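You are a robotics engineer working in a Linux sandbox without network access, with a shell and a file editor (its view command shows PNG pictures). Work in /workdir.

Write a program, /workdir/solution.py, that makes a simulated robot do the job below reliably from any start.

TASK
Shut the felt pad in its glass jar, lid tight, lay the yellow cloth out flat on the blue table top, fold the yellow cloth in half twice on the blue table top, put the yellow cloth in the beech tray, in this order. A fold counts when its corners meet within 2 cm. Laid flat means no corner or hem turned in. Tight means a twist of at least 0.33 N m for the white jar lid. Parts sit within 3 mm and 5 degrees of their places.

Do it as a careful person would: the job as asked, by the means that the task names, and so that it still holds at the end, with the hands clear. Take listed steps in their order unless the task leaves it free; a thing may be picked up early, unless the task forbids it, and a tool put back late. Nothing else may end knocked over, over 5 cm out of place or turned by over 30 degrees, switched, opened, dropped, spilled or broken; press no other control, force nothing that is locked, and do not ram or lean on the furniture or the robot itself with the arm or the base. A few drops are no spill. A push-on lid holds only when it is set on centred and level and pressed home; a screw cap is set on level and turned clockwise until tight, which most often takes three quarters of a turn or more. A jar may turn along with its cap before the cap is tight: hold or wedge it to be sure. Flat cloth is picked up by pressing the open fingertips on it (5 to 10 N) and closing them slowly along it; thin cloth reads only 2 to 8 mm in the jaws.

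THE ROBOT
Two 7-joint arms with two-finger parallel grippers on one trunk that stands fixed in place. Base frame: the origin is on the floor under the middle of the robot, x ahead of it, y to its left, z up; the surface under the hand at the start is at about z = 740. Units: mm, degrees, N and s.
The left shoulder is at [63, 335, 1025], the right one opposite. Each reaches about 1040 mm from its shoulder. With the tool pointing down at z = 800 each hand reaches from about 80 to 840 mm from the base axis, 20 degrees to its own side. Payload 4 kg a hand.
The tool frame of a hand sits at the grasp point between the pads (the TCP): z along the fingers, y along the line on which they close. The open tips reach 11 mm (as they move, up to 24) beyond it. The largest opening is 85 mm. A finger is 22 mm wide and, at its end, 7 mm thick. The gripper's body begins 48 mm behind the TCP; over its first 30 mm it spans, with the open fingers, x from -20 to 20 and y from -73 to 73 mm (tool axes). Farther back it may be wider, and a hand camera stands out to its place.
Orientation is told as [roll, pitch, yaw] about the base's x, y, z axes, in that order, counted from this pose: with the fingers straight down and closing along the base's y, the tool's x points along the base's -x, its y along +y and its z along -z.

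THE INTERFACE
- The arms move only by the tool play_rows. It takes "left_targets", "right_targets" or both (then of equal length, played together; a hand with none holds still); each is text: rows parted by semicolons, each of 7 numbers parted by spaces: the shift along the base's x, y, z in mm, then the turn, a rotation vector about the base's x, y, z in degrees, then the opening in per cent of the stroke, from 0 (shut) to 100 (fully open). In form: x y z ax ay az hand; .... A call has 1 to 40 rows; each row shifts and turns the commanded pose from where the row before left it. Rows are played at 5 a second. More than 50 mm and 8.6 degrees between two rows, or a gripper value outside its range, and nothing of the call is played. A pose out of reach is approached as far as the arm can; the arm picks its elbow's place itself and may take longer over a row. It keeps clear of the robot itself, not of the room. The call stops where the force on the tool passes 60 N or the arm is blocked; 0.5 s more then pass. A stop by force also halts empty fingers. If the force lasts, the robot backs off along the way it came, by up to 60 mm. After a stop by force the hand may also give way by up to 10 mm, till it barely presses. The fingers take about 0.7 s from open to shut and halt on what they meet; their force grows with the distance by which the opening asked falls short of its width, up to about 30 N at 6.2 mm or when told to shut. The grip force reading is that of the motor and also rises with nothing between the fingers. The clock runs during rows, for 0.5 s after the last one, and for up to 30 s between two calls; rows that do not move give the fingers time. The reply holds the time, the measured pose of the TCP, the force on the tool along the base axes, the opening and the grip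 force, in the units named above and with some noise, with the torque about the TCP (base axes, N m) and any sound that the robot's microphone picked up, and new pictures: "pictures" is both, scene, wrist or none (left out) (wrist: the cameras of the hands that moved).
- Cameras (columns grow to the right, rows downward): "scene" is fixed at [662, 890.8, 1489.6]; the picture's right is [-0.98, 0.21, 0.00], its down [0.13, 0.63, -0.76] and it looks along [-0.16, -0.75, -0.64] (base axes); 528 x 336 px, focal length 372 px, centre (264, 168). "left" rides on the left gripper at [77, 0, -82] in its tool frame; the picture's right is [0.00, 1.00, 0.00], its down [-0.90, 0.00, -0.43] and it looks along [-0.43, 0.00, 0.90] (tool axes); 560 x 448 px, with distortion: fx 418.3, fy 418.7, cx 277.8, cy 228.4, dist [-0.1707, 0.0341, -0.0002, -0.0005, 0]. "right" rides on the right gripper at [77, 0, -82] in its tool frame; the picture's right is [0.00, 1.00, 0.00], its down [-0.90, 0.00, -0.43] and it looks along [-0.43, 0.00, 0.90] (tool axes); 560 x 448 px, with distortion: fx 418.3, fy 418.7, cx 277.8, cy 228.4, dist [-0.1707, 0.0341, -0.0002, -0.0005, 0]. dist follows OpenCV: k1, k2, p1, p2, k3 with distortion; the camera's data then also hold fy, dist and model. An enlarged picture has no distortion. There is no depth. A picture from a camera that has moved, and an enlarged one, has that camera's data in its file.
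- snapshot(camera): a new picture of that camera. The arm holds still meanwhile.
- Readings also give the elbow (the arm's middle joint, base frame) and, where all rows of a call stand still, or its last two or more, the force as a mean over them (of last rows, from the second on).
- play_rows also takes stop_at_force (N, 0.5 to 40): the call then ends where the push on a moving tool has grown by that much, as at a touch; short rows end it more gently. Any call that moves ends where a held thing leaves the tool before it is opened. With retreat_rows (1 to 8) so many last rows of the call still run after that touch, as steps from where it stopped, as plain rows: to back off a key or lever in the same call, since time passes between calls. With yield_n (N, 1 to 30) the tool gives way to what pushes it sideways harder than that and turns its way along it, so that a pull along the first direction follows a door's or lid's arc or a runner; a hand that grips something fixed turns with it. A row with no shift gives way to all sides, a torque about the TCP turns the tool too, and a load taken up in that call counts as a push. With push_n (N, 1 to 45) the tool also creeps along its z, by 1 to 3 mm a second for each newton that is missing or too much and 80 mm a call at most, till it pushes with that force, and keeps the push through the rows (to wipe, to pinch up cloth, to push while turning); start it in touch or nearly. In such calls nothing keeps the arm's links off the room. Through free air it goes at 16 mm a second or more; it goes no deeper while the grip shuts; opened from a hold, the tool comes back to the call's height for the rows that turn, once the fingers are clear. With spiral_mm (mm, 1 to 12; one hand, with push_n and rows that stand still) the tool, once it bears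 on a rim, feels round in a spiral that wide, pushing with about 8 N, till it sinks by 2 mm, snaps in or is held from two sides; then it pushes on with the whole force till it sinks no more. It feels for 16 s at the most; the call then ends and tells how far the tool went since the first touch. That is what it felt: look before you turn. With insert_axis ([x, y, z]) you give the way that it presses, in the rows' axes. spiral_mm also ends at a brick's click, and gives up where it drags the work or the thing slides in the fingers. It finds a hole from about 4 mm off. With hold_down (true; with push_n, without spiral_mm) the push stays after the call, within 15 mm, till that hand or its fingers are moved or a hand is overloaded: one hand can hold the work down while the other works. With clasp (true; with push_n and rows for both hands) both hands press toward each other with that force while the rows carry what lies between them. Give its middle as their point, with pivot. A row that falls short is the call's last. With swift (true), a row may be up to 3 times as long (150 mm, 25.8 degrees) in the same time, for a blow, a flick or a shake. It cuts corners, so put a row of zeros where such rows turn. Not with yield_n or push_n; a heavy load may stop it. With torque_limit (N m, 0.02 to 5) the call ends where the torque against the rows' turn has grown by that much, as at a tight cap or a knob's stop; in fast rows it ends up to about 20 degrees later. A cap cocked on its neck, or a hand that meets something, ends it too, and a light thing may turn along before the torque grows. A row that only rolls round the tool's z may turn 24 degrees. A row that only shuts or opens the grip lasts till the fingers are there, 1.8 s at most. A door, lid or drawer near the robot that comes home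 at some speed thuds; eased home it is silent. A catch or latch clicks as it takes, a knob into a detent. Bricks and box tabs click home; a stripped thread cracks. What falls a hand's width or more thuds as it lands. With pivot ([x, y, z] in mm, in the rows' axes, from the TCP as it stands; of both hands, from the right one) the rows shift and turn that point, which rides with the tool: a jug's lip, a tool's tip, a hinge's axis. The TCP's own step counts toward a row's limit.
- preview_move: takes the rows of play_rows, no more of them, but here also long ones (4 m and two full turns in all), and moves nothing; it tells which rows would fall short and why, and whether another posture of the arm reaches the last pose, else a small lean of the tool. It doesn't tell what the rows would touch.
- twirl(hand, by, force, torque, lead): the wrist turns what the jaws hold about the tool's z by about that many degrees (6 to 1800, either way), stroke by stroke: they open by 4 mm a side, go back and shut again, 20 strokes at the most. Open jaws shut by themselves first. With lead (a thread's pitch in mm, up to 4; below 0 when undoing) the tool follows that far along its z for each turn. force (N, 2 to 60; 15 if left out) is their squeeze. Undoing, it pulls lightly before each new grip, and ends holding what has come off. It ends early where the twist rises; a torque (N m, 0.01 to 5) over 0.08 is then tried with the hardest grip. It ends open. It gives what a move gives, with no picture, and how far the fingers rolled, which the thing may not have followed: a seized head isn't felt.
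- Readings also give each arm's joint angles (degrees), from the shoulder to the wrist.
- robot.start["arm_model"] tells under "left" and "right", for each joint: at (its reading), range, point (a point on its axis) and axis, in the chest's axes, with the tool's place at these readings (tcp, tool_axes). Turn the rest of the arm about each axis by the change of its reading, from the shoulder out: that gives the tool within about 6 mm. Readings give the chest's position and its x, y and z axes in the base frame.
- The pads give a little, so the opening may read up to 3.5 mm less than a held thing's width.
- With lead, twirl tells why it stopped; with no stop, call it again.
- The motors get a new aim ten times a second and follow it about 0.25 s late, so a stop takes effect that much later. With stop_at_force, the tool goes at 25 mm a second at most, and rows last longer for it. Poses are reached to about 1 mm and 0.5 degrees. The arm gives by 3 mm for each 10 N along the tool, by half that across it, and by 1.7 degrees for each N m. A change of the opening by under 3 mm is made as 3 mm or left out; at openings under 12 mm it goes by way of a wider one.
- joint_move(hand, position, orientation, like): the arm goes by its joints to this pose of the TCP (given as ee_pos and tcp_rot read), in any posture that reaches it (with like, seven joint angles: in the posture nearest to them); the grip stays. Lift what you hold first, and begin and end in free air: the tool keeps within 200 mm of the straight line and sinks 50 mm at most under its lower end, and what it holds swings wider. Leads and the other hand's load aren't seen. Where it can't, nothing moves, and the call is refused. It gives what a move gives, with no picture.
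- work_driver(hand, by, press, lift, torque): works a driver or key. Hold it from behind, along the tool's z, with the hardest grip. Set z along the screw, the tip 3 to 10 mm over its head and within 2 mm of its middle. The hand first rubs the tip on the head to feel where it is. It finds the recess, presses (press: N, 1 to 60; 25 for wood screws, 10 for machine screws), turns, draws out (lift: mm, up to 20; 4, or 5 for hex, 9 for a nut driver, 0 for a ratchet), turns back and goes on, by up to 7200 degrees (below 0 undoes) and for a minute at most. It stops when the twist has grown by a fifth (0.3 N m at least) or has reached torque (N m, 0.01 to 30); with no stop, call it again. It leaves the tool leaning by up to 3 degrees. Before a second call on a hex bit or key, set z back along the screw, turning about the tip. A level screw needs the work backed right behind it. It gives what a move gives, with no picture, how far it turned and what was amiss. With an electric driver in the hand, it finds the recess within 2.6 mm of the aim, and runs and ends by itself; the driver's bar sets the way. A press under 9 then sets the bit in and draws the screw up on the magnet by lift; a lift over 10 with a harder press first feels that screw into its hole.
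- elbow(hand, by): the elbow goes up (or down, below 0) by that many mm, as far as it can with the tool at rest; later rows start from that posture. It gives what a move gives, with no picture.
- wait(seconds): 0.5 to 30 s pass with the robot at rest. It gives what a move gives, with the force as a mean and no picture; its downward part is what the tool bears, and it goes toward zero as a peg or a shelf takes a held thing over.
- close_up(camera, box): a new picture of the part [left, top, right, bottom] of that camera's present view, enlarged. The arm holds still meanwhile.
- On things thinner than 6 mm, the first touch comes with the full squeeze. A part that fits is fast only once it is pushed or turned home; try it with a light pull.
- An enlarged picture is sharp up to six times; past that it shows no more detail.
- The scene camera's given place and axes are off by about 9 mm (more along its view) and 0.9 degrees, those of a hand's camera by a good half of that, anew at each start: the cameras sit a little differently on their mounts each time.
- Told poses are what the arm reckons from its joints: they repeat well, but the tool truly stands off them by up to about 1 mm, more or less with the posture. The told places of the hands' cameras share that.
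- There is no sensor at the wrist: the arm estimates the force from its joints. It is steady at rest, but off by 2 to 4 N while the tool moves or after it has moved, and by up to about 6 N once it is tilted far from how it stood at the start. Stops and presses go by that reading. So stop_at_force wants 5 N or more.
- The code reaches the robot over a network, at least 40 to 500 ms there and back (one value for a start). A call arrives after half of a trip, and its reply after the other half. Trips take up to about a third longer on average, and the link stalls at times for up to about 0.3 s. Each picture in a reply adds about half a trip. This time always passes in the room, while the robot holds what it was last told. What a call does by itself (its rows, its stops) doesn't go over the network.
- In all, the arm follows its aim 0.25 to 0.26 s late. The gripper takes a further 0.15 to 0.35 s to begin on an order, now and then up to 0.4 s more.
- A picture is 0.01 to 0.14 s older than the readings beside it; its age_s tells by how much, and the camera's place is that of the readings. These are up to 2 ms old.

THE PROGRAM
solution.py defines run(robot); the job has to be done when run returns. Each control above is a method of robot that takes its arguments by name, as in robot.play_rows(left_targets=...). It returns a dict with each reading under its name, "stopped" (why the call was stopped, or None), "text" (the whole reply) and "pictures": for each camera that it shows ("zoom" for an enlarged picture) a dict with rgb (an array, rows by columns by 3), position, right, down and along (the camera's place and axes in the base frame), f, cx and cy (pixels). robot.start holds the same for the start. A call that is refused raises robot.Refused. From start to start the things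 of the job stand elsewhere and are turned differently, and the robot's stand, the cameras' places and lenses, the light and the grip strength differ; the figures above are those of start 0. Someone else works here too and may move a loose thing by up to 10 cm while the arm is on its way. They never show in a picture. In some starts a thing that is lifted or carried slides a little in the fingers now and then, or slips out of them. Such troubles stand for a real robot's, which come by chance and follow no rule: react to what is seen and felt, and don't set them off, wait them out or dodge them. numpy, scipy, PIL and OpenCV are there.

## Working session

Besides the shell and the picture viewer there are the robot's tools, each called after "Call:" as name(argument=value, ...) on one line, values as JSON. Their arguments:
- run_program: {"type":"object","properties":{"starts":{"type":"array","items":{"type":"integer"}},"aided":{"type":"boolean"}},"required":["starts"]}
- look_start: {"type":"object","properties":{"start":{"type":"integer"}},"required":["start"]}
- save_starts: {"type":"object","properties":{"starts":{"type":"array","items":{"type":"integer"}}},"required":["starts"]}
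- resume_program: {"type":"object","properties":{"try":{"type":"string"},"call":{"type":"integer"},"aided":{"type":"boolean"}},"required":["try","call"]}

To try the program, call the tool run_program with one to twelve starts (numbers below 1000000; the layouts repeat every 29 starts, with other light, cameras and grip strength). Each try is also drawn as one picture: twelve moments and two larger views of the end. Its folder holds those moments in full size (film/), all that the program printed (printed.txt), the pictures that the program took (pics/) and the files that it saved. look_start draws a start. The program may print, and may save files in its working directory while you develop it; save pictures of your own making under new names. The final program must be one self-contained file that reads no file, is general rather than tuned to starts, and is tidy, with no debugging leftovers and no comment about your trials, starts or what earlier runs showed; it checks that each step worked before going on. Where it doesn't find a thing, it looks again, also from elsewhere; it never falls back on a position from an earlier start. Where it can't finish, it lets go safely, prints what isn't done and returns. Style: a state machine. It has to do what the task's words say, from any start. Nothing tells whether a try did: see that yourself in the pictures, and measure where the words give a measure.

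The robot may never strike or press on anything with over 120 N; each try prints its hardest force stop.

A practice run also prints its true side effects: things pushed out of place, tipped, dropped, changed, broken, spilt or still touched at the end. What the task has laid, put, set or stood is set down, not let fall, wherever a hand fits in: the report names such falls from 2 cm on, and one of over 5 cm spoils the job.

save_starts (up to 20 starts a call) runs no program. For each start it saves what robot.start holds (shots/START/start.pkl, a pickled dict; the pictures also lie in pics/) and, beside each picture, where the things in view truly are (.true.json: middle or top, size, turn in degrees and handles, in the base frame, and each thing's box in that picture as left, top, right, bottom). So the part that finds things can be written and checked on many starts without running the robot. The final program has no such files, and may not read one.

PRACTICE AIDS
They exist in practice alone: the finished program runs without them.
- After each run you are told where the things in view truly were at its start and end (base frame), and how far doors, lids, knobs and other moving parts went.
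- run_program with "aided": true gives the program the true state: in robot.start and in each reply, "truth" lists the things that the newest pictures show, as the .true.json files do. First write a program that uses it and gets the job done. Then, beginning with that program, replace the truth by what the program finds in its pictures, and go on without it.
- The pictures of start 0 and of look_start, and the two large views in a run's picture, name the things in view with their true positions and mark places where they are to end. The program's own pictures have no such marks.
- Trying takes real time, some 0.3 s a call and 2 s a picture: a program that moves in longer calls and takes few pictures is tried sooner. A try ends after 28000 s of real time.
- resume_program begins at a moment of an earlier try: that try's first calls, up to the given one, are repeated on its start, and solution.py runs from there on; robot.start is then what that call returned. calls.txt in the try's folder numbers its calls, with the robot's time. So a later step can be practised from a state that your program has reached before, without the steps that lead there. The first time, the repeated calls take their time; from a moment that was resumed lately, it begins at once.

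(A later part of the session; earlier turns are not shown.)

```bash
cd /workdir; cat src/g_cloth.py
```

```text
# ---------------------------------------------------------------- the cloth

PRESS = 15.0
PEEKAT = lambda cloth, tag: None


def is_flat(outline):
    """Whether the outline is that of the whole cloth, with no corner or hem turned in."""
    corners = outline.corners()
    rim = [xy for k in range(4) for xy in np.linspace(corners[k - 1], corners[k], 9)]
    return bool(outline.whole and outline.share > 0.988 and np.abs(sides_of(corners) - np.tile(FLAT, 2) + 2.0).max() < 12.5
                and min(map(outline.depth, corners)) > -8.0 and min(map(outline.depth, rim)) > -9.5)


@dataclass
class Fold:
    """Folded cloth: the way that its last crease faces, and on which sides of that (1 is left) its own corners lie."""
    crease: np.ndarray
    sides: tuple

    def stacks(self, corners):
        """Which of these four corners of the outline are those where the cloth's own corners meet."""
        return [int((corners @ (side * left_of(self.crease) - self.crease)).argmax()) for side in self.sides]

    def miss(self, outline):
        """Roughly by how much the corners miss each other, told by their tips and by the area that the cloth covers."""
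        corners, layers = outline.corners(), 4 / len(self.sides)
        return max(600.0 * abs(outline.share * layers - 1.015), *(outline.stagger(corners[k]) for k in self.stacks(corners)))


def dog_ears(outline):
    """The corners that are turned in, of a cloth that lies almost flat."""
    corners = outline.corners()
    ways = [unit(unit(corners[k - 1] - corners[k]) + unit(corners[k - 3] - corners[k])) for k in range(4)]
    return [Corner(xy, left_of(inward), inward, inset=0.0, exact=True) for xy, inward in zip(corners, ways)
            if outline.share > 0.9 and outline.depth(xy) < -5.5]


def edge_corner(outline, index, sense, chord):
    along = unit(outline.way(index, sense) + chord)
    return Corner(outline.points[index], along, sense * left_of(along))


def tip_corner(outline, index):
    inward = turned(outline.way(index, 1), outline.angle(index) / 2)
    return Corner(outline.points[index], turned(inward, 45.0), turned(inward, -45.0), 45.0)


def spreading_choices(outline, table, trail):
    """Pairs of places to take a crumpled cloth by, with their worth and whether the cloth is slack between them.
    Best are the two ends of a whole edge, next a square corner and a point far along its edge, last any two tips.
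    What trailed in the last lay hung free, so its corners are true ones, and single."""
    points, count = outline.points, len(outline.points)
    tips = [i for i in outline.tips() if table.margin(points[i]) > 0.0]
    square = {i: np.exp(-((outline.angle(i) - 90.0) / 22.0) ** 2) for i in tips}
    fresh = {i: np.clip(1.0 - ((points[i] - points) @ trail).max() / 220.0, 0.0, 1.0) if trail is not None else 0.0 for i in tips}
    for i in tips:
        fresh[i] = max(fresh[i], np.clip((cdist(points[[i]], points).max() - norm(CLOTH) + 16.0) / 10.0, 0.0, 1.0))
    for i, j in itertools.permutations(tips, 2):
        chord, arc = points[j] - points[i], outline.stretch(i, 1, 0.0, 2.0 * ((j - i) % count))
        bow = np.abs((arc - points[i]) @ left_of(unit(chord))).max()
        if CLOTH[1] - 55.0 < norm(chord) < CLOTH[0] + 14.0 and bow < 45.0:
            keen = np.interp(outline.share, [0.6, 0.85], [1.0, 2.5])
            short = np.abs(CLOTH - 5.0 - norm(chord)).min()
            worth = 2.4 + square[i] + square[j] + keen * (0.7 * (fresh[i] + fresh[j]) - short / 60.0) - bow / 50.0
            yield worth, [edge_corner(outline, i, 1, unit(chord)), edge_corner(outline, j, -1, -unit(chord))], False
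    for i, sense in itertools.product(tips, (1, -1)):
        end = (i + sense * int(outline.straight(i, sense) / 2)) % count
        length = norm(points[end] - points[i])
        flap = np.radians(np.clip(2.0 * outline.angle(end) - 180.0, 1.0, 90.0))
        length = min(length, CLOTH[1]) - 15.0 - max(0.0, min((CLOTH.mean() - length) * np.cos(flap), HEM / np.tan(flap)))
        if length > 150.0 and outline.share < 0.8:
            far = (i + sense * int(length / 2)) % count
            chord = unit(points[far] - points[i])
            yield (square[i] * (0.8 + 1.5 * length / CLOTH[0] + fresh[i]),
                   [edge_corner(outline, i, sense, chord), edge_corner(outline, far, -sense, -chord)], False)
    for i, j in itertools.combinations(tips, 2):
        apart = norm(points[i] - points[j])
        if 175.0 < apart < 400.0:
            worth = 0.3 + 0.3 * (square[i] + square[j]) + 0.4 * (square[i] * fresh[i] + square[j] * fresh[j])
            yield worth, [tip_corner(outline, i), tip_corner(outline, j)], True


class ClothWork:
    """Pinches the cloth up, lets it hang, and lays it down again: flat, folded, or in the tray."""

    def __init__(self, cell):
        self.cell, self.arms = cell, cell.arms
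        self.chance = np.random.default_rng(1)
        self.trail = None
        self.shares, self.pulled, self.swept = [], [], False
        self.folded = self.expected = None
        self.deeper = 0.0

    def zone(self):
        """The free part of the top, between the jar at its left end and the tray."""
        cell, top = self.cell, self.cell.top
        left = max([-top.half[0] + 30.0] + [top.local(xy)[0] + 68.0 for disc, xy in cell.places.items() if disc is SHUT_JAR])
        right = top.local(cell.tray.corners)[:, 0].min() - 12.0
        left = min(left, right - 425.0)
        return Patch(top.point((left + right) / 2, 0.0), top.u, np.array([(right - left) / 2, top.half[1] - 22.0]))

    @cached_property
    def edge_costs(self):
        return edge_costs(self.cell.table(), self.zone())

    def look(self, level=TOP + 2.0):
        cell = self.cell
        near = next(xy for xy in (self.expected, cell.outline and cell.outline.middle, self.zone().centre) if xy is not None)
        self.expected = None
        return cell.look_at_cloth(near, level, closely=bool(self.folded))

    def rehearse(self, route):
        """Whether the robot itself finds that the hands can go from rest along this route, and back."""
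        cell, top = self.cell, self.cell.top
        cell.retire()
        return self.arms.can_play({side: top.way(side, self.arms.pose(side), first.raised(70.0), PINCH)
                                   + [Step(poses[side]) for poses in route] + top.way(side, route[-1][side], top.rest(side))[:2]
                                   for side, first in route[0].items()})

    def pick(self, plans):
        """The first of the plans that passes its rehearsal, or None. No way to take the cloth up is tried over twice."""
        tried = []
        for plan in itertools.islice(plans, 40):
            if tried.count(id(plan.lift)) < 2 and len(tried) < 8:
                tried.append(id(plan.lift))
                if self.rehearse([plan.carry.holds, *plan.lift, *plan.run]):
                    return plan
        return None

    def plan(self, outline, corners, lay):
        """The best way to lay the cloth. Unless that is to leave it flat, its trailing edge has to be handy for the next."""
        def onward(plan):
            cost = np.interp(bearing(-plan.lane.way), *self.edge_costs, period=360.0)
            return cost * plan.flipped if lay.whole else 0.5 * max(0.0, cost - 220.0)

        return self.pick(plans_to_lay(self.cell.table(), self.zone(), outline, corners, lay, onward))

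    def set_on(self, poses, gap):
        """Takes the hands to just above these poses on the cloth."""
        if not self.cell.travel({side: pose.raised(70.0) for side, pose in poses.items()}, gap):
            raise Trouble("the hands can't get to the cloth")
        self.arms.go({side: [Step(pose.raised(12.0), speed=150.0)] for side, pose in poses.items()}, tolerance=12.0)

    def press(self, holds, force=8.0):
        """Presses the open fingertips down on the cloth. Returns the reading that stands for this force."""
        arms = self.arms
        free = {side: arms.force(side)[2] for side in holds}
        push = force + float(np.clip(max(free.values()), 0.0, 5.0)) * (force > 9.0)
        for rows in (9, 4, 4):
            arms.play({side: [Step(rows=rows)] for side in holds}, push_n=push, insert_axis=DOWN)
            if all(arms.force(side)[2] > min(push - 1.5, free[side] + force - 2.5) for side in holds):
                break
        return push

    def gather(self, holds, force=8.0):
        """Presses the open fingertips on the cloth and closes them along it, which raises a ridge between them."""
        arms = self.arms
        push = self.press(holds, force) + 1.0
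        arms.play({side: [Step(hold.gathered(arms.pose(side), 14.0), 14.0, rows=6, ramp=True), Step(rows=2)]
                   for side, hold in holds.items()}, push_n=push, insert_axis=DOWN)
        PEEKAT(self, 'half')
        return push

    def clamp(self, sides, push=0.0):
        """Shuts the fingers on the ridge: as the hand eases off the top, or with a push that keeps all layers in."""
        arms = self.arms
        if push:
            arms.play({side: [Step(gap=0.0), Step(rows=3)] for side in sides}, push_n=push, insert_axis=DOWN)
            self.squeeze(sides, push_n=push, insert_axis=DOWN)
        else:
            arms.play({side: [Step(gap=0.0), Step(arms.pose(side).raised(5.0), rows=3), Step(rows=2)] for side in sides})
        self.squeeze(sides)
        PEEKAT(self, 'shut')

    def squeeze(self, sides, **pushing):
        """The fingers halt on bunched cloth, which then gives way; they are eased and shut again till they are firm."""
        arms = self.arms
        for _ in range(2 if pushing else 3):
            slack = [side for side in sides if arms.grip(side) < 17.0]
            if slack:
                arms.play({side: [Step(gap=max(4.0, arms.gap(side) + 1.0)), Step(gap=0.0),
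                                  Step(rows=3) if pushing else Step(arms.pose(side).raised(1.5), rows=2)] for side in slack}, **pushing)

    def pinch(self, holds):
        """Takes hold of the cloth; several layers are pressed harder, and till the fingers are shut."""
        corner = next(iter(holds.values())).corner
        self.set_on(holds, corner.opening)
        push = self.gather(holds, PRESS if corner.layered else 8.0)
        self.clamp(holds, push * corner.layered)
        self.deeper = 0.0 if self.holds_all(holds) else (self.deeper + 5.0) % 15.0
        if not self.holds_all(holds):
            self.release({side: -hold.closing for side, hold in holds.items()})
            raise Trouble("the fingers caught no cloth")

    def holds_all(self, holds):
        return all(self.arms.gap(side) > 1.2 for side in holds)

    def follow(self, route, speed):
        """Goes along a route with the cloth; a hand that loses it on the way goes on all the same."""
        ways = {side: [Step(poses[side], speed=speed) for poses in route] for side in route[0]}
        for _ in range(3):
            stopped = self.arms.play(ways)
            if not stopped:
                return
            if "left the tool" not in stopped:
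                break
            side = next(iter(ways))
            gaps = [norm(step.pose.p - self.arms.pose(side).p) for step in ways[side] if step.pose]
            ways = {side: way[int(np.argmin(gaps)):] for side, way in ways.items()}
        raise Trouble(stopped)

    def release(self, outward, opening=PINCH, strokes=None):
        """Opens the fingers on the top with the inner one still, so that the outer one strokes the hem out."""
        arms = self.arms
        arms.play({side: [Step(rows=4)] for side in outward}, push_n=4.0, insert_axis=DOWN)
        shrunk = tip_length(0.0) - tip_length(opening)
        arms.play({side: [Step(arms.pose(side).shifted(at(way * opening / 2, 0.0) + shrunk * arms.pose(side).axes[:, 2]),
                               opening, rows=6, ramp=True), Step(rows=2)] for side, way in outward.items()},
                  push_n=4.0, insert_axis=DOWN)
        PEEKAT(self, 'opened')
        if strokes:
            arms.play({side: [Step(arms.pose(side).shifted(at(shift, 0.0)), speed=30.0), Step(rows=1)] for side, shift in strokes.items()},
                      push_n=6.0, insert_axis=DOWN)
        arms.play({side: [Step(arms.pose(side).raised(70.0), speed=150.0)] for side in outward})

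    def slip_off(self, sides):
        """Opens leaning fingers a little, the lower one staying where it is, and draws them back off the fold."""
        ways = {}
        for side in sides:
            pose = self.arms.pose(side)
            opened = pose.shifted(pose.axes[:, 1] * np.sign(pose.axes[2, 1]) * 10.0)
            clear = opened.shifted(-50.0 * pose.axes[:, 2])
            ways[side] = [Step(opened, 24.0, rows=4, ramp=True), Step(rows=2), Step(clear, speed=50.0), Step(clear.raised(50.0))]
        self.arms.play(ways)
        PEEKAT(self, 'opened')

    def stretch(self, plan):
        """Moves the hands apart till the cloth is taut between them; returns the way down for that span."""
        carry, lay, arms = plan.carry, plan.lay, self.arms
        height = TOP + lay.tail + 70.0
        wide = replace(carry, spread=lay.span / carry.span)
        out = np.diff([carry.points(plan.hub)["left"], wide.points(plan.hub)["left"]], axis=0)[0]
        leans = wide.poses(wide.points(plan.hub), height)
        self.follow([{side: leans[side].shifted(at(out * k, 0.0)) for side, k in zip(SIDES, (-1, 1))}], 200.0)
        arms.play({side: [Step(leans[side], speed=20.0)] for side in SIDES}, stop_at_force=5.0)
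        tips = [arms.pose(side).p + arms.pose(side).axes @ carry.holds[side].tip for side in SIDES]
        carry.spread = (norm(tips[0] - tips[1]) - 4.0) / carry.span
        lanes = [plan.lane, *sorted((lane for lane in lay.lanes(carry.table) if lane.way @ plan.lane.way > 0.9),
                                    key=lambda lane: norm(lane.edge - plan.lane.edge))]
        shifts = np.outer([0.0, 1.0, -1.0], unit(out) * (lay.span - carry.span * carry.spread) / 2)
        runs = (carry.run(replace(lane, start=lane.start + shift, edge=lane.edge + shift), lay) for lane in lanes for shift in shifts)
        return next(filter(self.can_follow, itertools.islice(filter(None, runs), 5)), None) or self.narrowed(plan)

    def narrowed(self, plan):
        """The plan's own way down, with the hands drawn together to the span that the cloth allows."""
        inward = turned(plan.carry.holds["right"].point - plan.carry.middle, plan.carry.turn) * (plan.wide.spread - plan.carry.spread)
        run = [{"left": poses["left"].shifted(at(inward, 0.0)), "right": poses["right"].shifted(at(-inward, 0.0))} for poses in plan.run]
        if not self.can_follow(run):
            raise Trouble("the cloth can't be laid at this span")
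        return run

    def can_follow(self, route):
        return self.arms.can_play({side: [Step(poses[side]) for poses in route] for side in route[0]})

    def lay_down(self, plan):
        """Takes the cloth up and lays it out along the plan's lane."""
        carry, lane = plan.carry, plan.lane
        self.pinch(carry.holds)
        self.folded = None
        self.follow(plan.lift, 220.0)
        run = self.stretch(plan) if plan.lay.span > carry.span > 0.0 else plan.run
        if plan.lay.whole and not lane.over_edge:
            detour = carry.iron(plan.hub, lane, plan.lay)
            if detour and self.can_follow(detour):
                self.follow(detour, 160.0)
        self.follow(run[:1], 180.0)
        self.arms.call("wait", seconds=0.8)
        PEEKAT(self, 'hung')
        self.follow(run[1:4], 110.0 if plan.lay.folding else 160.0)
        PEEKAT(self, 'glide')
        self.follow(run[4:], 60.0)
        PEEKAT(self, 'landed')
        if plan.lay.folding:
            self.slip_off(carry.holds)
        else:
            strokes = {side: 15.0 * lane.way + 10.0 * unit(turned(hold.point - carry.middle, carry.turn))
                       for side, hold in carry.holds.items()}
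            self.release({side: -turned(hold.closing, carry.turn) for side, hold in carry.holds.items()},
                         PINCH, plan.lay.whole and strokes)
        self.trail, self.expected = lane.way, lane.edge + lane.way * plan.lay.length / 2
        self.pulled, self.swept = [] if plan.lay.whole else [1.0], False

    def touch(self, corner, outline, shift):
        """Presses shut fingertips on the cloth at a corner, with a hand that can then go by `shift`. Returns it, or None."""
        for holds in sorted(pinches(self.cell.table(), [corner], outline, 1.0), key=cost_of):
            (side, hold), = holds.items()
            shut = hold.gathered(hold, 0.0)
            if self.rehearse([{side: shut}, {side: shut.shifted(at(shift, 0.0))}]):
                self.set_on({side: shut}, 0.0)
                self.press(holds)
                return side
        return None

    def sweep(self, corners, outline):
        """Opens the fingers on the cloth at each of the corners, so that the outer one strokes a dog-ear out."""
        for corner in corners:
            side = self.touch(corner, outline, -35.0 * corner.inward)
            if side:
                self.release({side: -corner.inward}, 70.0)

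    def pull(self, outline):
        """Pulls a pleat out between the two hands; the one on the hem presses lightly, to slip when the cloth is taut.
        Tells whether that was done."""
        arms = self.arms
        for poses, light, mover, stroke in itertools.islice(pulls(self.cell.table(), self.zone(), outline, self.trail), 6):
            if self.rehearse([poses, {**poses, mover: poses[mover].shifted(stroke)}]):
                self.set_on(poses, 0.0)
                pushes = {light: self.press(poses, 7.0), OTHER[light]: 17.0}
                arms.play({OTHER[mover]: [Step(rows=4)]}, push_n=pushes[OTHER[mover]], insert_axis=DOWN, hold_down=True)
                arms.play({mover: [Step(rows=3), Step(arms.pose(mover).shifted(stroke), speed=40.0), Step(rows=1)]},
                          push_n=pushes[mover], insert_axis=DOWN)
                arms.play({side: [Step(arms.pose(side).raised(70.0), speed=150.0)] for side in poses})
                return True
        return False

    def touch_up(self, outline):
        """Sets right cloth that lies almost flat, without taking it up: it is pulled for as long as that gains
        something, and its corners are swept once. Tells whether anything was done."""
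        if self.trail is not None and outline.share > max([0.7, *self.pulled]) + 0.008:
            self.pulled.append(outline.share)
            if self.pull(outline):
                return True
        if dog_ears(outline) and not self.swept:
            self.swept = True
            self.sweep(dog_ears(outline), outline)
            return True
        return False

    def slide(self, outline):
        """Draws the cloth to where it can best be pinched for a fold, with a fingertip at its leading edge.
        Tells whether that was done."""
        table, crease = self.cell.table(), self.folded.crease if self.folded else None

        def awkwardness(shift):
            moved = Outline(outline.points + shift)
            ends = [middle_line(moved.corners(), k, crease) for k in range(1 if self.folded else 2)]
            return min((cost_of(holds) for pair in ends for holds in pinches(table, pair, moved, 1.0)), default=500.0)

        shifts = [self.zone().point(u, v) - outline.middle for u, v in itertools.product((0.0, 40.0, -40.0), (20.0, -15.0))]
        shift = min((shift for shift in shifts if norm(shift) > 30.0), key=awkwardness)
        way = unit(shift)
        front = outline.points[(units(outline.points - outline.middle) @ way).argmax()]
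        side = self.touch(Corner(front, left_of(way), -way, inset=0.0, outer=-20.0, exact=True), outline, shift)
        if side:
            goal = self.arms.pose(side).shifted(at(shift, 0.0))
            self.arms.play({side: [Step(goal, speed=60.0), Step(goal.raised(70.0), speed=150.0)]})
            self.expected = outline.middle + shift
        return bool(side)

    def lay_best(self, outline, choices, deeper=0.0):
        """Lays the cloth out by the best of these choices, taking it so much further in. Tells whether there was a way."""
        zone, plans = self.zone(), []
        for worth, corners, slack in sorted(choices, key=lambda choice: -choice[0])[:14]:
            if plans and (len(plans) > 2 or worth < max(plan[0] for plan in plans)):
                break
            apart = norm(corners[0].point - corners[1].point)
            whole = apart > CLOTH[1] - (60.0 if outline.share > 0.55 else 28.0) and not slack
            outer = (14.0 if whole and outline.share > 0.7 else 7.0) + 1.4 * deeper
            corners = [replace(corner, inset=corner.inset + deeper, outer=outer) for corner in corners]
            for span in (370.0, 290.0) if slack else (TAUT, 0.0) if whole else (0.0,):
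                lay = whole_lay(zone, corners, span) if whole else Lay(
                    zone, CLOTH[0], min(max(apart, span) + 70.0, 390.0), outer + HEM - 7.0, span, 0.3 if slack else 1.0)
                plan = self.plan(outline, corners, lay)
                if plan:
                    plans.append((worth - plan.cost / 130.0, plan))
                    break
        if plans:
            self.lay_down(max(plans)[1])
        return bool(plans)

    def spread_out(self, outline):
        """One round of opening the cloth up. After a round that gained nothing it is taken further in, where the fingers
        get only its top layer; after several, it is shaken up by one tip."""
        self.shares.append(outline.share)
        near_misses = sum(share > 0.85 for share in self.shares)
        idle = [len(self.shares) > n and max(self.shares[-n:]) < min(self.shares[-n - 1] + 0.04, 0.8) for n in (1, 4)]
        whim = 2.5 if near_misses > 3 and outline.share > 0.85 else 0.3
        choices = [(worth + self.chance.uniform(0.0, whim if worth > 2.6 else 0.3), corners, slack)
                   for worth, corners, slack in spreading_choices(outline, self.cell.table(), self.trail)]
        if near_misses > 8 or idle[1] or not self.lay_best(outline, choices, self.deeper or 12.0 * idle[0]):
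            self.drag(outline, self.chance.permutation(outline.tips()), self.deeper)

    def unfold(self, outline):
        """Opens the cloth again by the side that is opposite the last crease; a light pinch gets only its top layer."""
        corners = outline.corners()
        stacks = corners[self.folded.stacks(corners)]
        ends = max((side_corners(corners, k) for k in range(4)), key=lambda ends: ends[0].inward @ self.folded.crease)
        self.shares.clear()
        if not self.lay_best(outline, [(0.0, ends, False)], 8.0 + self.deeper):
            self.drag(outline, sorted(outline.tips(), key=lambda i: cdist(outline.points[[i]], stacks).min()), 14.0)

    def drag(self, outline, tips, deeper):
        """Lifts the cloth with one hand by the first of these tips that can be had, and lays it along the front."""
        table, zone = self.cell.table(), self.zone()
        front = Patch(zone.point(0.0, -50.0), zone.u, zone.half - [0.0, 50.0])
        self.shares.clear()
        for index in tips:
            corner = tip_corner(outline, index)
            corner = replace(corner, inset=corner.inset + deeper, outer=corner.outer + deeper)
            plan = table.margin(corner.point) > -25.0 and self.plan(outline, [corner], Lay(front, CLOTH[0], 200.0, fussy=0.2))
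            if plan:
                return self.lay_down(plan)
        raise Trouble("no part of the cloth can be pinched")

    def shove(self, outline):
        """Takes the tip of the heap that lies nearest to the small things over to the heap's far side."""
        cell = self.cell
        things = np.array(list(cell.places.values()))
        zone = self.zone()
        back = Patch(zone.point(zone.half[0] - 120.0, 60.0), zone.u, np.array([120.0, zone.half[1] - 60.0]))
        for index in sorted(outline.tips(), key=lambda i: cdist(outline.points[i:i + 1], things).min()):
            corners = [tip_corner(outline, index)]
            plan = self.pick(plans_to_lay(cell.table(), zone, outline, corners, Lay(back, 200.0, 150.0, fussy=0.2)))
            if plan:
                return self.lay_down(plan)
        raise Trouble("the cloth can't be got out of the way")

    def fold(self, outline):
        """Lifts the cloth by both ends of its middle line, so that the halves hang evenly, and lays it down so.
        The lower half takes the longer way round the fingers, so it is given a little more. Tells whether there was a way."""
        crease = self.folded.crease if self.folded else None
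        plans = [plans_to_fold(self.cell.table(), self.zone(), self.cell.tray, outline, k, crease) for k in range(1 if self.folded else 2)]
        plan = self.pick(heapq.merge(*plans))
        if plan is None:
            return False
        way, turn = plan.lane.way, plan.carry.turn
        more = at(turned(-way, -turn), 0.0)
        plan.carry.holds = {side: hold.shifted(more * (7.0 if hold.corner.loose else 3.0)) for side, hold in plan.carry.holds.items()}
        self.lay_down(plan)
        self.folded = Fold(way, (1, -1) if crease is None else (np.sign(-turned(crease, turn) @ left_of(way)),))
        return True

    def tow(self, outline, tows_from):
        """Takes the folded cloth by its last crease and draws it along. Tells whether there was a way."""
        for holds, route, way in routes_to_tow(self.cell.table(), outline, self.folded.crease, tows_from)[:6]:
            if self.rehearse([holds, *route]):
                self.pinch(holds)
                self.follow(route[:-1], 130.0)
                self.follow(route[-1:], 60.0)
                self.release(dict.fromkeys(holds, way), 34.0)
                self.folded.crease, self.expected = way, next(iter(route[-1].values())).p[:2] - 55.0 * way
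                return True
        return False
```

```bash
cd /workdir; cat src/h_job.py; cat src/exp21.py
```

```text
# ---------------------------------------------------------------- the job

class Job:
    """The state machine. Each state does one step, checks it, and names the next state."""

    TRIES = {"begin": 3, "search": 8, "calibrate": 4, "stand_jar": 8, "free_things": 4, "pad": 8, "lid": 8, "tighten": 5,
             "park": 4, "flatten": 110, "second_fold": 20, "stow": 24, "check": 12, "unfold": 20}

    def __init__(self, robot):
        self.cell = Cell(robot)
        self.cloth = ClothWork(self.cell)
        self.jar = None
        self.calibrated = []
        self.tugged = False
        self.unfoldings = self.slides = 0
        self.tries = dict.fromkeys(self.TRIES, 0)
        self.to_do = ["the pad is not in the jar", "the lid is not tight", "the cloth has not lain flat",
                      "the cloth is not folded twice", "the cloth is not in the tray"]

    def run(self, state="begin"):
        while state and self.tries[state] < self.TRIES[state]:
            self.tries[state] += 1
            try:
                state = getattr(self, state)()
            except Trouble as trouble:
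                print(f"{state}: {trouble}")
                self.make_safe()
                state = self.after_trouble(state)
        self.make_safe()
        print("Not done: " + "; ".join(self.to_do) if self.to_do else "The job is done.")

    def make_safe(self):
        try:
            self.cell.let_go()
        except Trouble as trouble:
            print(f"letting go: {trouble}")

    def after_trouble(self, state):
        if state in ("calibrate", "stand_jar", "free_things", "pad", "lid", "tighten", "park"):
            return "search"
        if self.unfoldings > 5 or not self.cloth.folded and state in ("second_fold", "stow", "check", "unfold"):
            self.cloth.folded, self.unfoldings = None, 0
            return "flatten"
        return state

    def done(self, text):
        if text in self.to_do:
            self.to_do.remove(text)

    def slide(self, outline):
        """Moves cloth that can't be folded where it lies; every third time it is rather laid out anew."""
        self.slides += 1
        return self.slides % 3 > 0 and self.cloth.slide(outline)

    def begin(self):
        self.cell.find_top()
        for side in sorted(SIDES, key=lambda side: -abs(self.cell.top.rest(side).heading)):
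            self.cell.arms.swing(side, self.cell.top.rest(side))
        self.cell.find_top()
        return "search"

    def search(self):
        cell = self.cell
        shut = SHUT_JAR in cell.places
        if not cell.search((SHUT_JAR,) if shut else (JAR, PAD, LID)):
            if not cell.tray or not cell.outline or not cell.places:
                raise Trouble("not all the things show")
            return "free_things"
        self.jar = self.jar or JarWork(cell)
        if shut:
            return "tighten" if "the lid is not tight" in self.to_do else "park"
        return "calibrate" if not self.calibrated else "stand_jar"

    def calibrate(self):
        side = OTHER[self.jar.hand] if self.calibrated else self.jar.hand
        self.cell.calibrate(side, known=bool(self.calibrated))
        self.calibrated.append(side)
        return "pad" if len(self.calibrated) == 2 else "stand_jar"

    def stand_jar(self):
        if not self.jar.stand_jar(JAR):
            return "free_things"
        return "pad" if len(self.calibrated) == 2 else "calibrate"

    def free_things(self):
        outline = self.cloth.look()
        self.cloth.shove(outline)
        return "search"

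    def pad(self):
        if not self.jar.pad_is_in():
            if not self.jar.fetch(PAD):
                return "free_things"
            self.jar.put_pad_in()
            return "pad"
        self.done("the pad is not in the jar")
        del self.cell.places[PAD]
        return "lid"

    def lid(self):
        if not self.jar.fetch(LID):
            return "free_things"
        self.jar.screw_lid_on()
        return "tighten"

    def tighten(self):
        if not self.jar.stand_jar(SHUT_JAR):
            return "free_things"
        if not self.jar.tighten(0.6 if self.tries["tighten"] < 3 else 0.48):
            return "tighten"
        self.done("the lid is not tight")
        return "park"

    def park(self):
        return "flatten" if self.jar.park() else "free_things"

    def flatten(self):
        outline = self.cloth.look()
        if is_flat(outline) and self.cell.top.margin(outline.points) > 0.0:
            self.done("the cloth has not lain flat")
            if self.cloth.fold(outline):
                return "second_fold"
            if self.slide(outline):
                return "flatten"
        elif self.cloth.touch_up(outline):
            return "flatten"
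        self.cloth.spread_out(outline)
        return "flatten"

    def second_fold(self):
        outline = self.cloth.look(TOP + 3.0)
        if self.cloth.folded.miss(outline) > 15.0:
            return "unfold"
        if not self.cloth.fold(outline):
            return "second_fold" if self.slide(outline) else "unfold"
        self.tugged = False
        return "stow"

    def stow(self):
        self.cell.look_at_tray()
        outline = self.cloth.look(TOP + 5.0)
        if self.cloth.folded.miss(outline) > 21.0:
            return "unfold"
        if self.cloth.tow(outline, partial(tows, self.cell.top, self.cell.tray)):
            return "check"
        if self.tugged or not self.cloth.tow(outline, tugs):
            return "unfold"
        self.tugged = True
        return "stow"

    def unfold(self):
        self.unfoldings += 1
        self.cloth.unfold(self.cloth.look(TOP + 4.0) if self.unfoldings > 1 else self.cell.outline)
        self.unfoldings = 0
        return "flatten"

    def check(self):
        outline = self.cloth.look(TRAY_FLOOR + 5.0)
        if self.cell.tray.margin(outline.points) < 6.0 or self.cloth.folded.miss(outline) > 18.0:
            return "unfold"
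        self.done("the cloth is not folded twice")
        self.done("the cloth is not in the tray")
        return None


def run(robot):
    Job(robot).run()

STOP = lambda name, clock: name in ('flatten', 'unfold') and clock > 1050
MODE = dict(tags=())
LEAN = 20.0 if START % 2 else -99.0
def PEEKAT(c, tag):
    A = c.arms
    if tag not in MODE['tags']: return
    SPY.snapshot(camera='scene')
    log('   now', tag, *[f"{s[0]} {A.gap(s)}/{A.grip(s):.0f}" for s in SIDES], tcloth())
def _lay(c, p):
    MODE.update(tags=(('shut', 'hung', 'landed') if c.folded else ('hung', 'landed')) if p.lay.folding else ())
hook(ClothWork, 'lay_down', before=_lay)
hook(ClothWork, 'tow', before=lambda *a: MODE.update(tags=('half', 'shut', 'opened')))
hook(ClothWork, 'sweep', before=lambda *a: MODE.update(tags=()))
_miss = Fold.miss
def _true_miss(self, o):
    who = sys._getframe(1).f_code.co_name
    if who not in ('second_fold', 'stow', 'check'): return _miss(self, o)
    q = np.array(SPY.truth['yellow cloth']['own_corners'], float); D = np.sort(cdist(q, q)[np.triu_indices(4, 1)])
    return 99. if who == 'check' or (D[1] > 22 if who == 'second_fold' else D[-1] > 45) else 0.
Fold.miss = _true_miss
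```

```bash
cd /workdir; cat src/a_base.py
```

```text
"""Shut the pad in its jar, lay the cloth flat, fold it twice and put it in the tray."""
import contextlib
import heapq
import itertools
from dataclasses import dataclass, field, replace
from functools import cached_property, lru_cache, partial

import cv2
import numpy as np
from scipy import ndimage
from scipy.optimize import least_squares
from scipy.spatial.distance import cdist
from scipy.spatial.transform import Rotation

SIDES = ("left", "right")
OTHER = {"left": "right", "right": "left"}
SHOULDER = {"left": np.array([63.0, 335.0, 1025.0]), "right": np.array([63.0, -335.0, 1025.0])}
UPPER_ARM, FOREARM, WRIST = 420.8, 314.3, 309.5
STROKE = 85.0
TOP = 740.0
TRAVEL = TOP + 150.0
CAMERA = np.array([77.0, 0.0, -82.0])
UP = np.array([0.0, 0.0, 1.0])
DOWN = [0.0, 0.0, -1.0]
BLUE_TINTS = np.array([-0.28, -0.38])
TRAY_RIM, TRAY_FLOOR, TRAY_HALF = TOP + 35.0, TOP + 6.0, np.array([130.0, 125.0])
TOP_HALF = np.array([500.0, 232.0])
CLOTH = np.array([376.0, 347.0])  # its sides as it mostly lies
FLAT = np.array([375.0, 354.0])  # and without any ripple
PINCH = 50.0  # the opening with which the fingers are set on a single layer of it

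# Balls (x, y, z, radius) in the tool frame that enclose a hand and its camera.
HAND = np.array([[0, 0, 8, 16], [0, 45, -55, 28], [0, -45, -55, 28], [0, 0, -125, 42], [-38, 0, -105, 24],
                 [80, 0, -100, 24], [55, 22, -155, 30], [55, -22, -155, 30], [0, 0, -220, 46],
                 [0, 0, -WRIST, 52]], float)
RADII = np.concatenate([HAND[:, 3], [76.0], np.full(9, 60.0)])  # with those round the shoulder and the links
STAND = np.array([165.0, 470.0, 890.0])  # the front, the ends and the top of the plate that the arms stand on
POST = 45.0  # the room to be left round the robot's middle


class Trouble(Exception):
    """A step did not work; the state machine decides how to go on."""


# ---------------------------------------------------------------- geometry

def norm(v):
    return float(np.linalg.norm(v))


def unit(v):
    return np.asarray(v, float) / max(norm(v), 1e-9)


def wrap(angle):
    return (angle + 180.0) % 360.0 - 180.0


def bearing(v):
    return float(np.degrees(np.arctan2(v[1], v[0])))


def ray(angle):
    return np.array([np.cos(np.radians(angle)), np.sin(np.radians(angle))])


def left_of(v):
    return np.array([-v[1], v[0]])


def turned(v, angle):
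    c, s = ray(angle)
    return c * np.asarray(v) + s * left_of(v)


def at(xy, z):
    return np.array([xy[0], xy[1], z], float)


def tip_length(gap):
    """How far the fingertips stand beyond the TCP at this opening."""
    return float(np.interp(gap, [0, 25, 40, 58, 72, 85], [24, 23.4, 22, 19, 15.5, 11]))


def leaning(lean):
    return cv2.Rodrigues(np.radians([lean[1], -lean[0], 0.0]))[0]


@lru_cache(maxsize=50000)
def tool_axes(heading, *lean):
    c, s = ray(heading)
    return leaning(lean) @ np.array([[c, s, 0.0], [s, -c, 0.0], [0.0, 0.0, -1.0]])


@dataclass
class Pose:
    """TCP place, bearing of the camera side, the way (degrees) that the fingers lean from straight down,
    and how much the pose is disliked where there is a choice."""
    p: np.ndarray
    heading: float
    lean: np.ndarray = (0.0, 0.0)
    cost: float = 0.0

    def __post_init__(self):
        self.p, self.lean = np.array(self.p, float), np.array(self.lean, float)

    @property
    def axes(self):
        return tool_axes(float(self.heading), *self.lean.tolist())

    @staticmethod
    def of(p, axes):
        z = axes[:, 2]
        lean = np.degrees(np.arctan2(norm(z[:2]), -z[2])) * unit(z[:2])
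        return Pose(p, bearing((leaning(lean).T @ axes)[:, 0]), lean)

    def shifted(self, d):
        return replace(self, p=self.p + d)

    def raised(self, dz):
        return self.shifted(UP * dz)

    def carrying(self, local):
        """The pose that puts this point of the tool, and not the TCP, at the place."""
        return self.shifted(-self.axes @ local)


def read_pose(reply, side):
    turn = Rotation.from_euler("xyz", reply[side + "_tcp_rot"], degrees=True).as_matrix()
    return Pose.of(reply[side + "_ee_pos"], turn @ np.diag([-1.0, 1.0, -1.0]))


def azimuth(side, p):
    return bearing(np.asarray(p)[:2] - SHOULDER[side][:2])


def spin(side, pose):
    return wrap(pose.heading - azimuth(side, pose.p))


def turn_about(a, b, axis):
    return np.degrees(np.arctan2((np.cross(a, b) * axis).sum(-1), (a * b).sum(-1)))


def units(vectors):
    return vectors / np.maximum(np.linalg.norm(vectors, axis=-1, keepdims=True), 1e-9)


def postures(side, poses):
    """For each pose, with the elbow up: whether the arm reaches it, its joint angles, and balls that enclose it."""
    p, axes = np.array([pose.p for pose in poses]), np.array([pose.axes for pose in poses])
    span = p - WRIST * axes[:, :, 2] - SHOULDER[side]
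    d = np.linalg.norm(span, axis=1, keepdims=True)
    along = np.clip((UPPER_ARM ** 2 - FOREARM ** 2 + d * d) / (2 * d), 0.0, UPPER_ARM)
    upper = span / d * along + units(UP - span * span[:, 2:] / d ** 2) * np.sqrt(UPPER_ARM ** 2 - along ** 2)
    fore = units(span - upper)
    hinge = units(np.cross(UP, span))
    bend = units(np.cross(fore, axes[:, :, 2]))
    bend[(bend * hinge).sum(1) < -0.3] *= -1.0
    mirror = 1.0 if side == "left" else -1.0
    joints = np.column_stack([
        -mirror * np.degrees(np.arctan2(span[:, 1], span[:, 0])), turn_about(UP, upper, hinge), np.zeros(len(p)),
        turn_about(upper, fore, hinge), mirror * turn_about(hinge, bend, fore), turn_about(fore, axes[:, :, 2], bend),
        mirror * turn_about(-bend, axes[:, :, 1], axes[:, :, 2])])
    reached = (d[:, 0] > 255.0) & (d[:, 0] < 722.0) & (np.abs(joints[:, [0, 5, 6]]) < [125.0, 110.0, 160.0]).all(1)
    links = [SHOULDER[side] + upper * part for part in (0.0, 0.2, 0.4, 0.6, 0.8, 1.0)]
    links += [SHOULDER[side] + upper + (span - upper) * part for part in (0.2, 0.4, 0.6, 0.8)]
    centres = np.concatenate([p[:, None] + np.einsum("nij,kj->nki", axes, HAND[:, :3]), np.stack(links, 1)], 1)
    return reached, joints, centres


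def arm_gaps(left, right, tips=True):
    """The gap between the two arms, for each pairing of their sets of balls; with or without the fingertips."""
    apart = cdist(left.reshape(-1, 3), right.reshape(-1, 3)).reshape(len(left), len(RADII), len(right), len(RADII))
    skip = 0 if tips else 1
    return (apart - RADII[:, None, None] - RADII)[:, skip:, :, skip:].min(axis=(1, 3))


@dataclass
class Patch:
    """A level rectangle with the axes u and v."""
    centre: np.ndarray
    u: np.ndarray
    half: np.ndarray

    @property
    def v(self):
        return left_of(self.u)

    def point(self, u, v):
        return self.centre + u * self.u + v * self.v

    @property
    def corners(self):
        return np.array([self.point(*self.half * signs) for signs in ((-1, -1), (1, -1), (1, 1), (-1, 1))])

    def local(self, xy):
        return (np.asarray(xy, float)[..., :2] - self.centre) @ np.array([self.u, self.v]).T

    def margin(self, xy):
        """How far inside of the edges the outermost of these points lies."""
        return float((self.half - np.abs(self.local(xy))).min())

    def grid(self, step, border=0.0):
        """Places all over it, in columns along u and rows along v."""
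        u, v = np.meshgrid(*(np.arange(-size, size + 1e-6, step) for size in self.half + border))
        return self.centre + u[..., None] * self.u + v[..., None] * self.v

    @staticmethod
    def around(points):
        """The smallest one round the points, with u along its longer side."""
        centre, size, angle = cv2.minAreaRect(np.asarray(points, np.float32))
        return Patch(np.array(centre), ray(angle + 90.0 * (size[0] < size[1])), np.array([max(size), min(size)]) / 2)


@dataclass
class Table(Patch):
    """The blue top: u runs along it to the right, v away from the robot, where a wall stands behind it.
    What the hands have to keep off is given as upright cylinders: x, y, top, radius."""
    things: np.ndarray = field(default_factory=lambda: np.zeros((0, 4)))

    @staticmethod
    def around(points):
        top = Patch.around(points)
        return Table(top.centre, top.u if top.v @ top.centre > 0 else -top.u, top.half)

    def room(self, centres, radii):
        """For each set of balls, its distance from the nearest of the things."""
        if not len(self.things):
            return np.full(len(centres), np.inf)
        beside = cdist(centres.reshape(-1, 3)[:, :2], self.things[:, :2]).reshape(*centres.shape[:2], -1) - self.things[:, 3]
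        above = centres[:, :, 2:] - self.things[:, 2]
        return (np.hypot(np.maximum(beside, 0.0), np.maximum(above, 0.0)) - radii[:, None]).min(axis=(1, 2))

    def possible(self, side, poses, gap=0.0):
        """Those of the poses that the arm reaches without touching anything, the cheapest first, and the balls for each."""
        if not poses:
            return [], []
        reached, joints, balls = postures(side, poses)
        off_wall = (self.local(balls)[:, :, 1] + RADII).max(1) < self.half[1] + 6.0
        off_top = (balls[:, 1:, 2] - RADII[1:]).min(1) > TOP + 2.0
        off_stand = ((np.dstack([balls[:, :, 0], np.abs(balls[:, :, 1]), balls[:, :, 2]]) - STAND).max(2) > RADII).all(1)
        off_post = (np.linalg.norm(balls[:, :, :2], axis=2) > RADII + POST).all(1)
        kept = np.flatnonzero(reached & off_wall & off_top & off_stand & off_post)
        if not len(kept):
            return [], []
        fingers = np.array([[0.0, k * (gap / 2 + out), tip_length(gap) - back] for k in (-1, 1) for out, back in ((2, 9), (10, 36))])
        centres = np.array([poses[i].p + fingers @ poses[i].axes.T for i in kept])
        room = self.room(np.concatenate([centres, balls[kept, 1:len(HAND)]], 1),
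                         np.concatenate([[10.0, 15.0, 10.0, 15.0], HAND[1:, 3]]))
        costs = np.maximum(0.0, [20.0 - room, 38.0 - joints[kept, 3], 0.8 * (joints[kept, 0] - 65.0)]).sum(0)
        found = [(replace(poses[i], cost=poses[i].cost + cost), i) for i, cost, free in zip(kept, costs, room) if free > 1.0]
        found.sort(key=lambda item: item[0].cost)
        return [pose for pose, _ in found], balls[[i for _, i in found]]

    def rest(self, side):
        """Where an arm waits, out to its own side."""
        out = 1.0 if side == "left" else -1.0
        way = out * (25.0 + 1.3 * max(0.0, out * bearing(self.v)))
        return Pose(at(SHOULDER[side][:2] + 390.0 * ray(way), 1060.0), way)

    def first(self, side, poses, gap=0.0):
        """The cheapest possible one of the poses, with the other arm at rest; or None."""
        poses, balls = self.possible(side, list(poses), gap)
        resting = postures(OTHER[side], [self.rest(OTHER[side])])[2]
        return next((pose for pose, arm in zip(poses, balls) if arm_gaps(arm[None], resting)[0, 0] > 20.0), None)

    def clear(self, side, pose):
        """The pose taken up and back to where the hand can travel and turn."""
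        back = max(0.0, self.local(pose.p)[1] - self.half[1] + 150.0)
        pose = pose.shifted(at(-back * self.v, max(0.0, TRAVEL - pose.p[2])))
        span = pose.p - WRIST * pose.axes[:, 2] - SHOULDER[side]
        return pose.shifted(at(-unit(span[:2]) * 1.2 * max(0.0, norm(span) - 712.0), 0.0))

    def way(self, side, start, goal, gap=STROKE):
        """The steps from one pose to another by way of free air."""
        return [Step(self.clear(side, start)), Step(self.clear(side, goal), gap, unwind=True), Step(goal)]

    def choose(self, offers, gap=0.0, apart=12.0):
        """Of the poses on offer for one or both hands, the cheapest possible that keep the arms apart; or None."""
        if len(offers) == 1:
            found = {side: self.first(side, poses, gap) for side, poses in offers.items()}
            return found if all(found.values()) else None
        found = {side: self.possible(side, poses, gap) for side, poses in offers.items()}
        if not all(poses for poses, _ in found.values()):
            return None
        (left, left_balls), (right, right_balls) = ((found[side][0][:28], found[side][1][:28]) for side in SIDES)
        gaps = arm_gaps(left_balls, right_balls)
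        cost = np.add.outer([pose.cost for pose in left], [pose.cost for pose in right])
        cost = cost + 0.6 * np.clip(apart + 30.0 - gaps, 0.0, None) + 1e6 * (gaps < apart)
        i, j = np.unravel_index(cost.argmin(), cost.shape)
        return None if cost[i, j] >= 1e6 else {"left": left[i], "right": right[j]}


# ---------------------------------------------------------------- motion

@dataclass
class Step:
    """A straight stretch of a hand's way. No pose: stand still. No gap: keep the grip.
    The hand turns the short way round, unless it may `unwind` its wrist."""
    pose: Pose = None
    gap: float = None
    speed: float = 230.0
    rows: int = 1
    ramp: bool = False
    unwind: bool = False


def rows_between(start, goal, swing, first_gap, last_gap, count):
    """Rows of shift, turn and opening (mm) from one pose to another, the heading changing by `swing`."""
    rows, axes = [], start.axes
    for part in np.arange(1, count + 1) / count:
        tool = Pose(goal.p, start.heading + swing * part, start.lean + (goal.lean - start.lean) * part).axes
        rows.append([*(goal.p - start.p) / count, *Rotation.from_matrix(tool @ axes.T).as_rotvec(degrees=True),
                     first_gap + (last_gap - first_gap) * part])
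        axes = tool
    return rows


def targets(rows, part):
    """A part of each hand's rows as the robot takes them."""
    def text(row):
        return " ".join(f"{x:.3f}" for x in (*row[:6], np.clip(100.0 * row[6] / STROKE, 0.0, 100.0)))

    return {side + "_targets": "; ".join(map(text, rows[side][part])) for side in rows}


class Arms:
    """Plays ways of one or both hands as rows, and keeps the newest readings."""

    def __init__(self, robot):
        self.robot = robot
        self.reply = robot.start
        self.asked = {side: STROKE for side in SIDES}

    def pose(self, side):
        return read_pose(self.reply, side)

    def gap(self, side):
        return self.reply[side + "_finger_gap"]

    def grip(self, side):
        return self.reply[side + "_grasp_force"]

    def force(self, side):
        return np.array(self.reply[side + "_contact_force"], float)

    def call(self, control, **arguments):
        try:
            reply = getattr(self.robot, control)(**arguments)
        except self.robot.Refused as refusal:
            raise Trouble(f"{control} was refused: {refusal}")
        if "left_ee_pos" in reply:
            self.reply = reply
        return reply

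    def play(self, ways, pictures="none", **options):
        """Plays lists of steps, side by side; returns why the robot stopped early, or None."""
        rows = self._rows(ways)
        self.asked.update({side: rows[side][-1][-1] for side in ways})
        total = len(next(iter(rows.values())))
        for first in range(0, total, 40):
            reply = self.call("play_rows", pictures=pictures if first + 40 >= total else "none",
                              **targets(rows, slice(first, first + 40)), **options)
            if reply["stopped"]:
                return reply["stopped"]
        return None

    def can_play(self, ways):
        """Asks the robot whether its arms could go these ways from where they stand."""
        try:
            return "fall short" not in self.call("preview_move", **targets(self._rows(ways, coarse=True), slice(40)))["text"]
        except Trouble:
            return False

    def _rows(self, ways, coarse=False):
        now = {side: (self.pose(side), self._spin(side), self.asked[side]) for side in ways}
        rows = {side: [] for side in ways}
        for steps in itertools.zip_longest(*ways.values(), fillvalue=Step()):
            stretches, count = {}, 1
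            for side, step in zip(ways, steps):
                start, start_spin, gap = now[side]
                goal = step.pose or start
                bend = wrap(azimuth(side, goal.p) - azimuth(side, start.p))
                swing = bend + spin(side, goal) - start_spin
                swing = swing if step.unwind else wrap(swing)
                now[side] = (goal, start_spin + swing - bend, gap if step.gap is None else step.gap)
                turn = 6.0 * max(norm(row[3:6]) for row in rows_between(start, goal, swing, gap, gap, 6))
                wanted = turn / 45.0 if coarse else max(step.rows, norm(goal.p - start.p) / (step.speed / 5), turn / 7.6)
                count = max(count, int(np.ceil(wanted - 1e-6)))
                stretches[side] = (start, goal, swing, gap if step.ramp else now[side][2], now[side][2])
            for side in ways:
                rows[side] += rows_between(*stretches[side], count)
        return rows

    def _spin(self, side):
        """The hand's heading from its arm's azimuth, counted on the side that the last joint stands on."""
        pose = self.pose(side)
        joint = self.reply[side + "_joint angles"][6] * (-1.0 if side == "left" else 1.0)
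        return joint + wrap(spin(side, pose) - joint)

    def go(self, ways, tolerance=6.0, **options):
        """Plays the ways through free air and makes sure that the hands got to their ends."""
        stopped = self.play(ways, **options)
        goals = {side: [step for step in way if step.pose][-1:] for side, way in ways.items()}
        goals = {side: way for side, way in goals.items() if way}
        if not stopped and self._miss(goals) > tolerance:
            stopped = self.play(goals, **options)
        if stopped or self._miss(goals) > tolerance:
            raise Trouble(stopped or "a hand fell short of its aim")

    def _miss(self, goals):
        misses = [max(norm(way[0].pose.p - self.pose(side).p),
                      np.degrees(Rotation.from_matrix(way[0].pose.axes @ self.pose(side).axes.T).magnitude()))
                  for side, way in goals.items()]
        return max(misses, default=0.0)

    def twisted(self, side):
        """Whether the arm's joints have drifted far from those of its plain posture."""
        plain = postures(side, [self.pose(side)])[1][0]
        return np.abs(wrap(self.reply[side + "_joint angles"] - plain)).max() > 40.0

    def swing(self, side, pose):
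        """Goes to a pose in free air by the joints, ending with the elbow up."""
        angles = Rotation.from_matrix(pose.axes @ np.diag([-1.0, 1.0, -1.0])).as_euler("xyz", degrees=True)
        self.call("joint_move", hand=side, position=pose.p.round(1).tolist(), orientation=angles.round(2).tolist(),
                  like=postures(side, [pose])[1][0].round(1).tolist())
```

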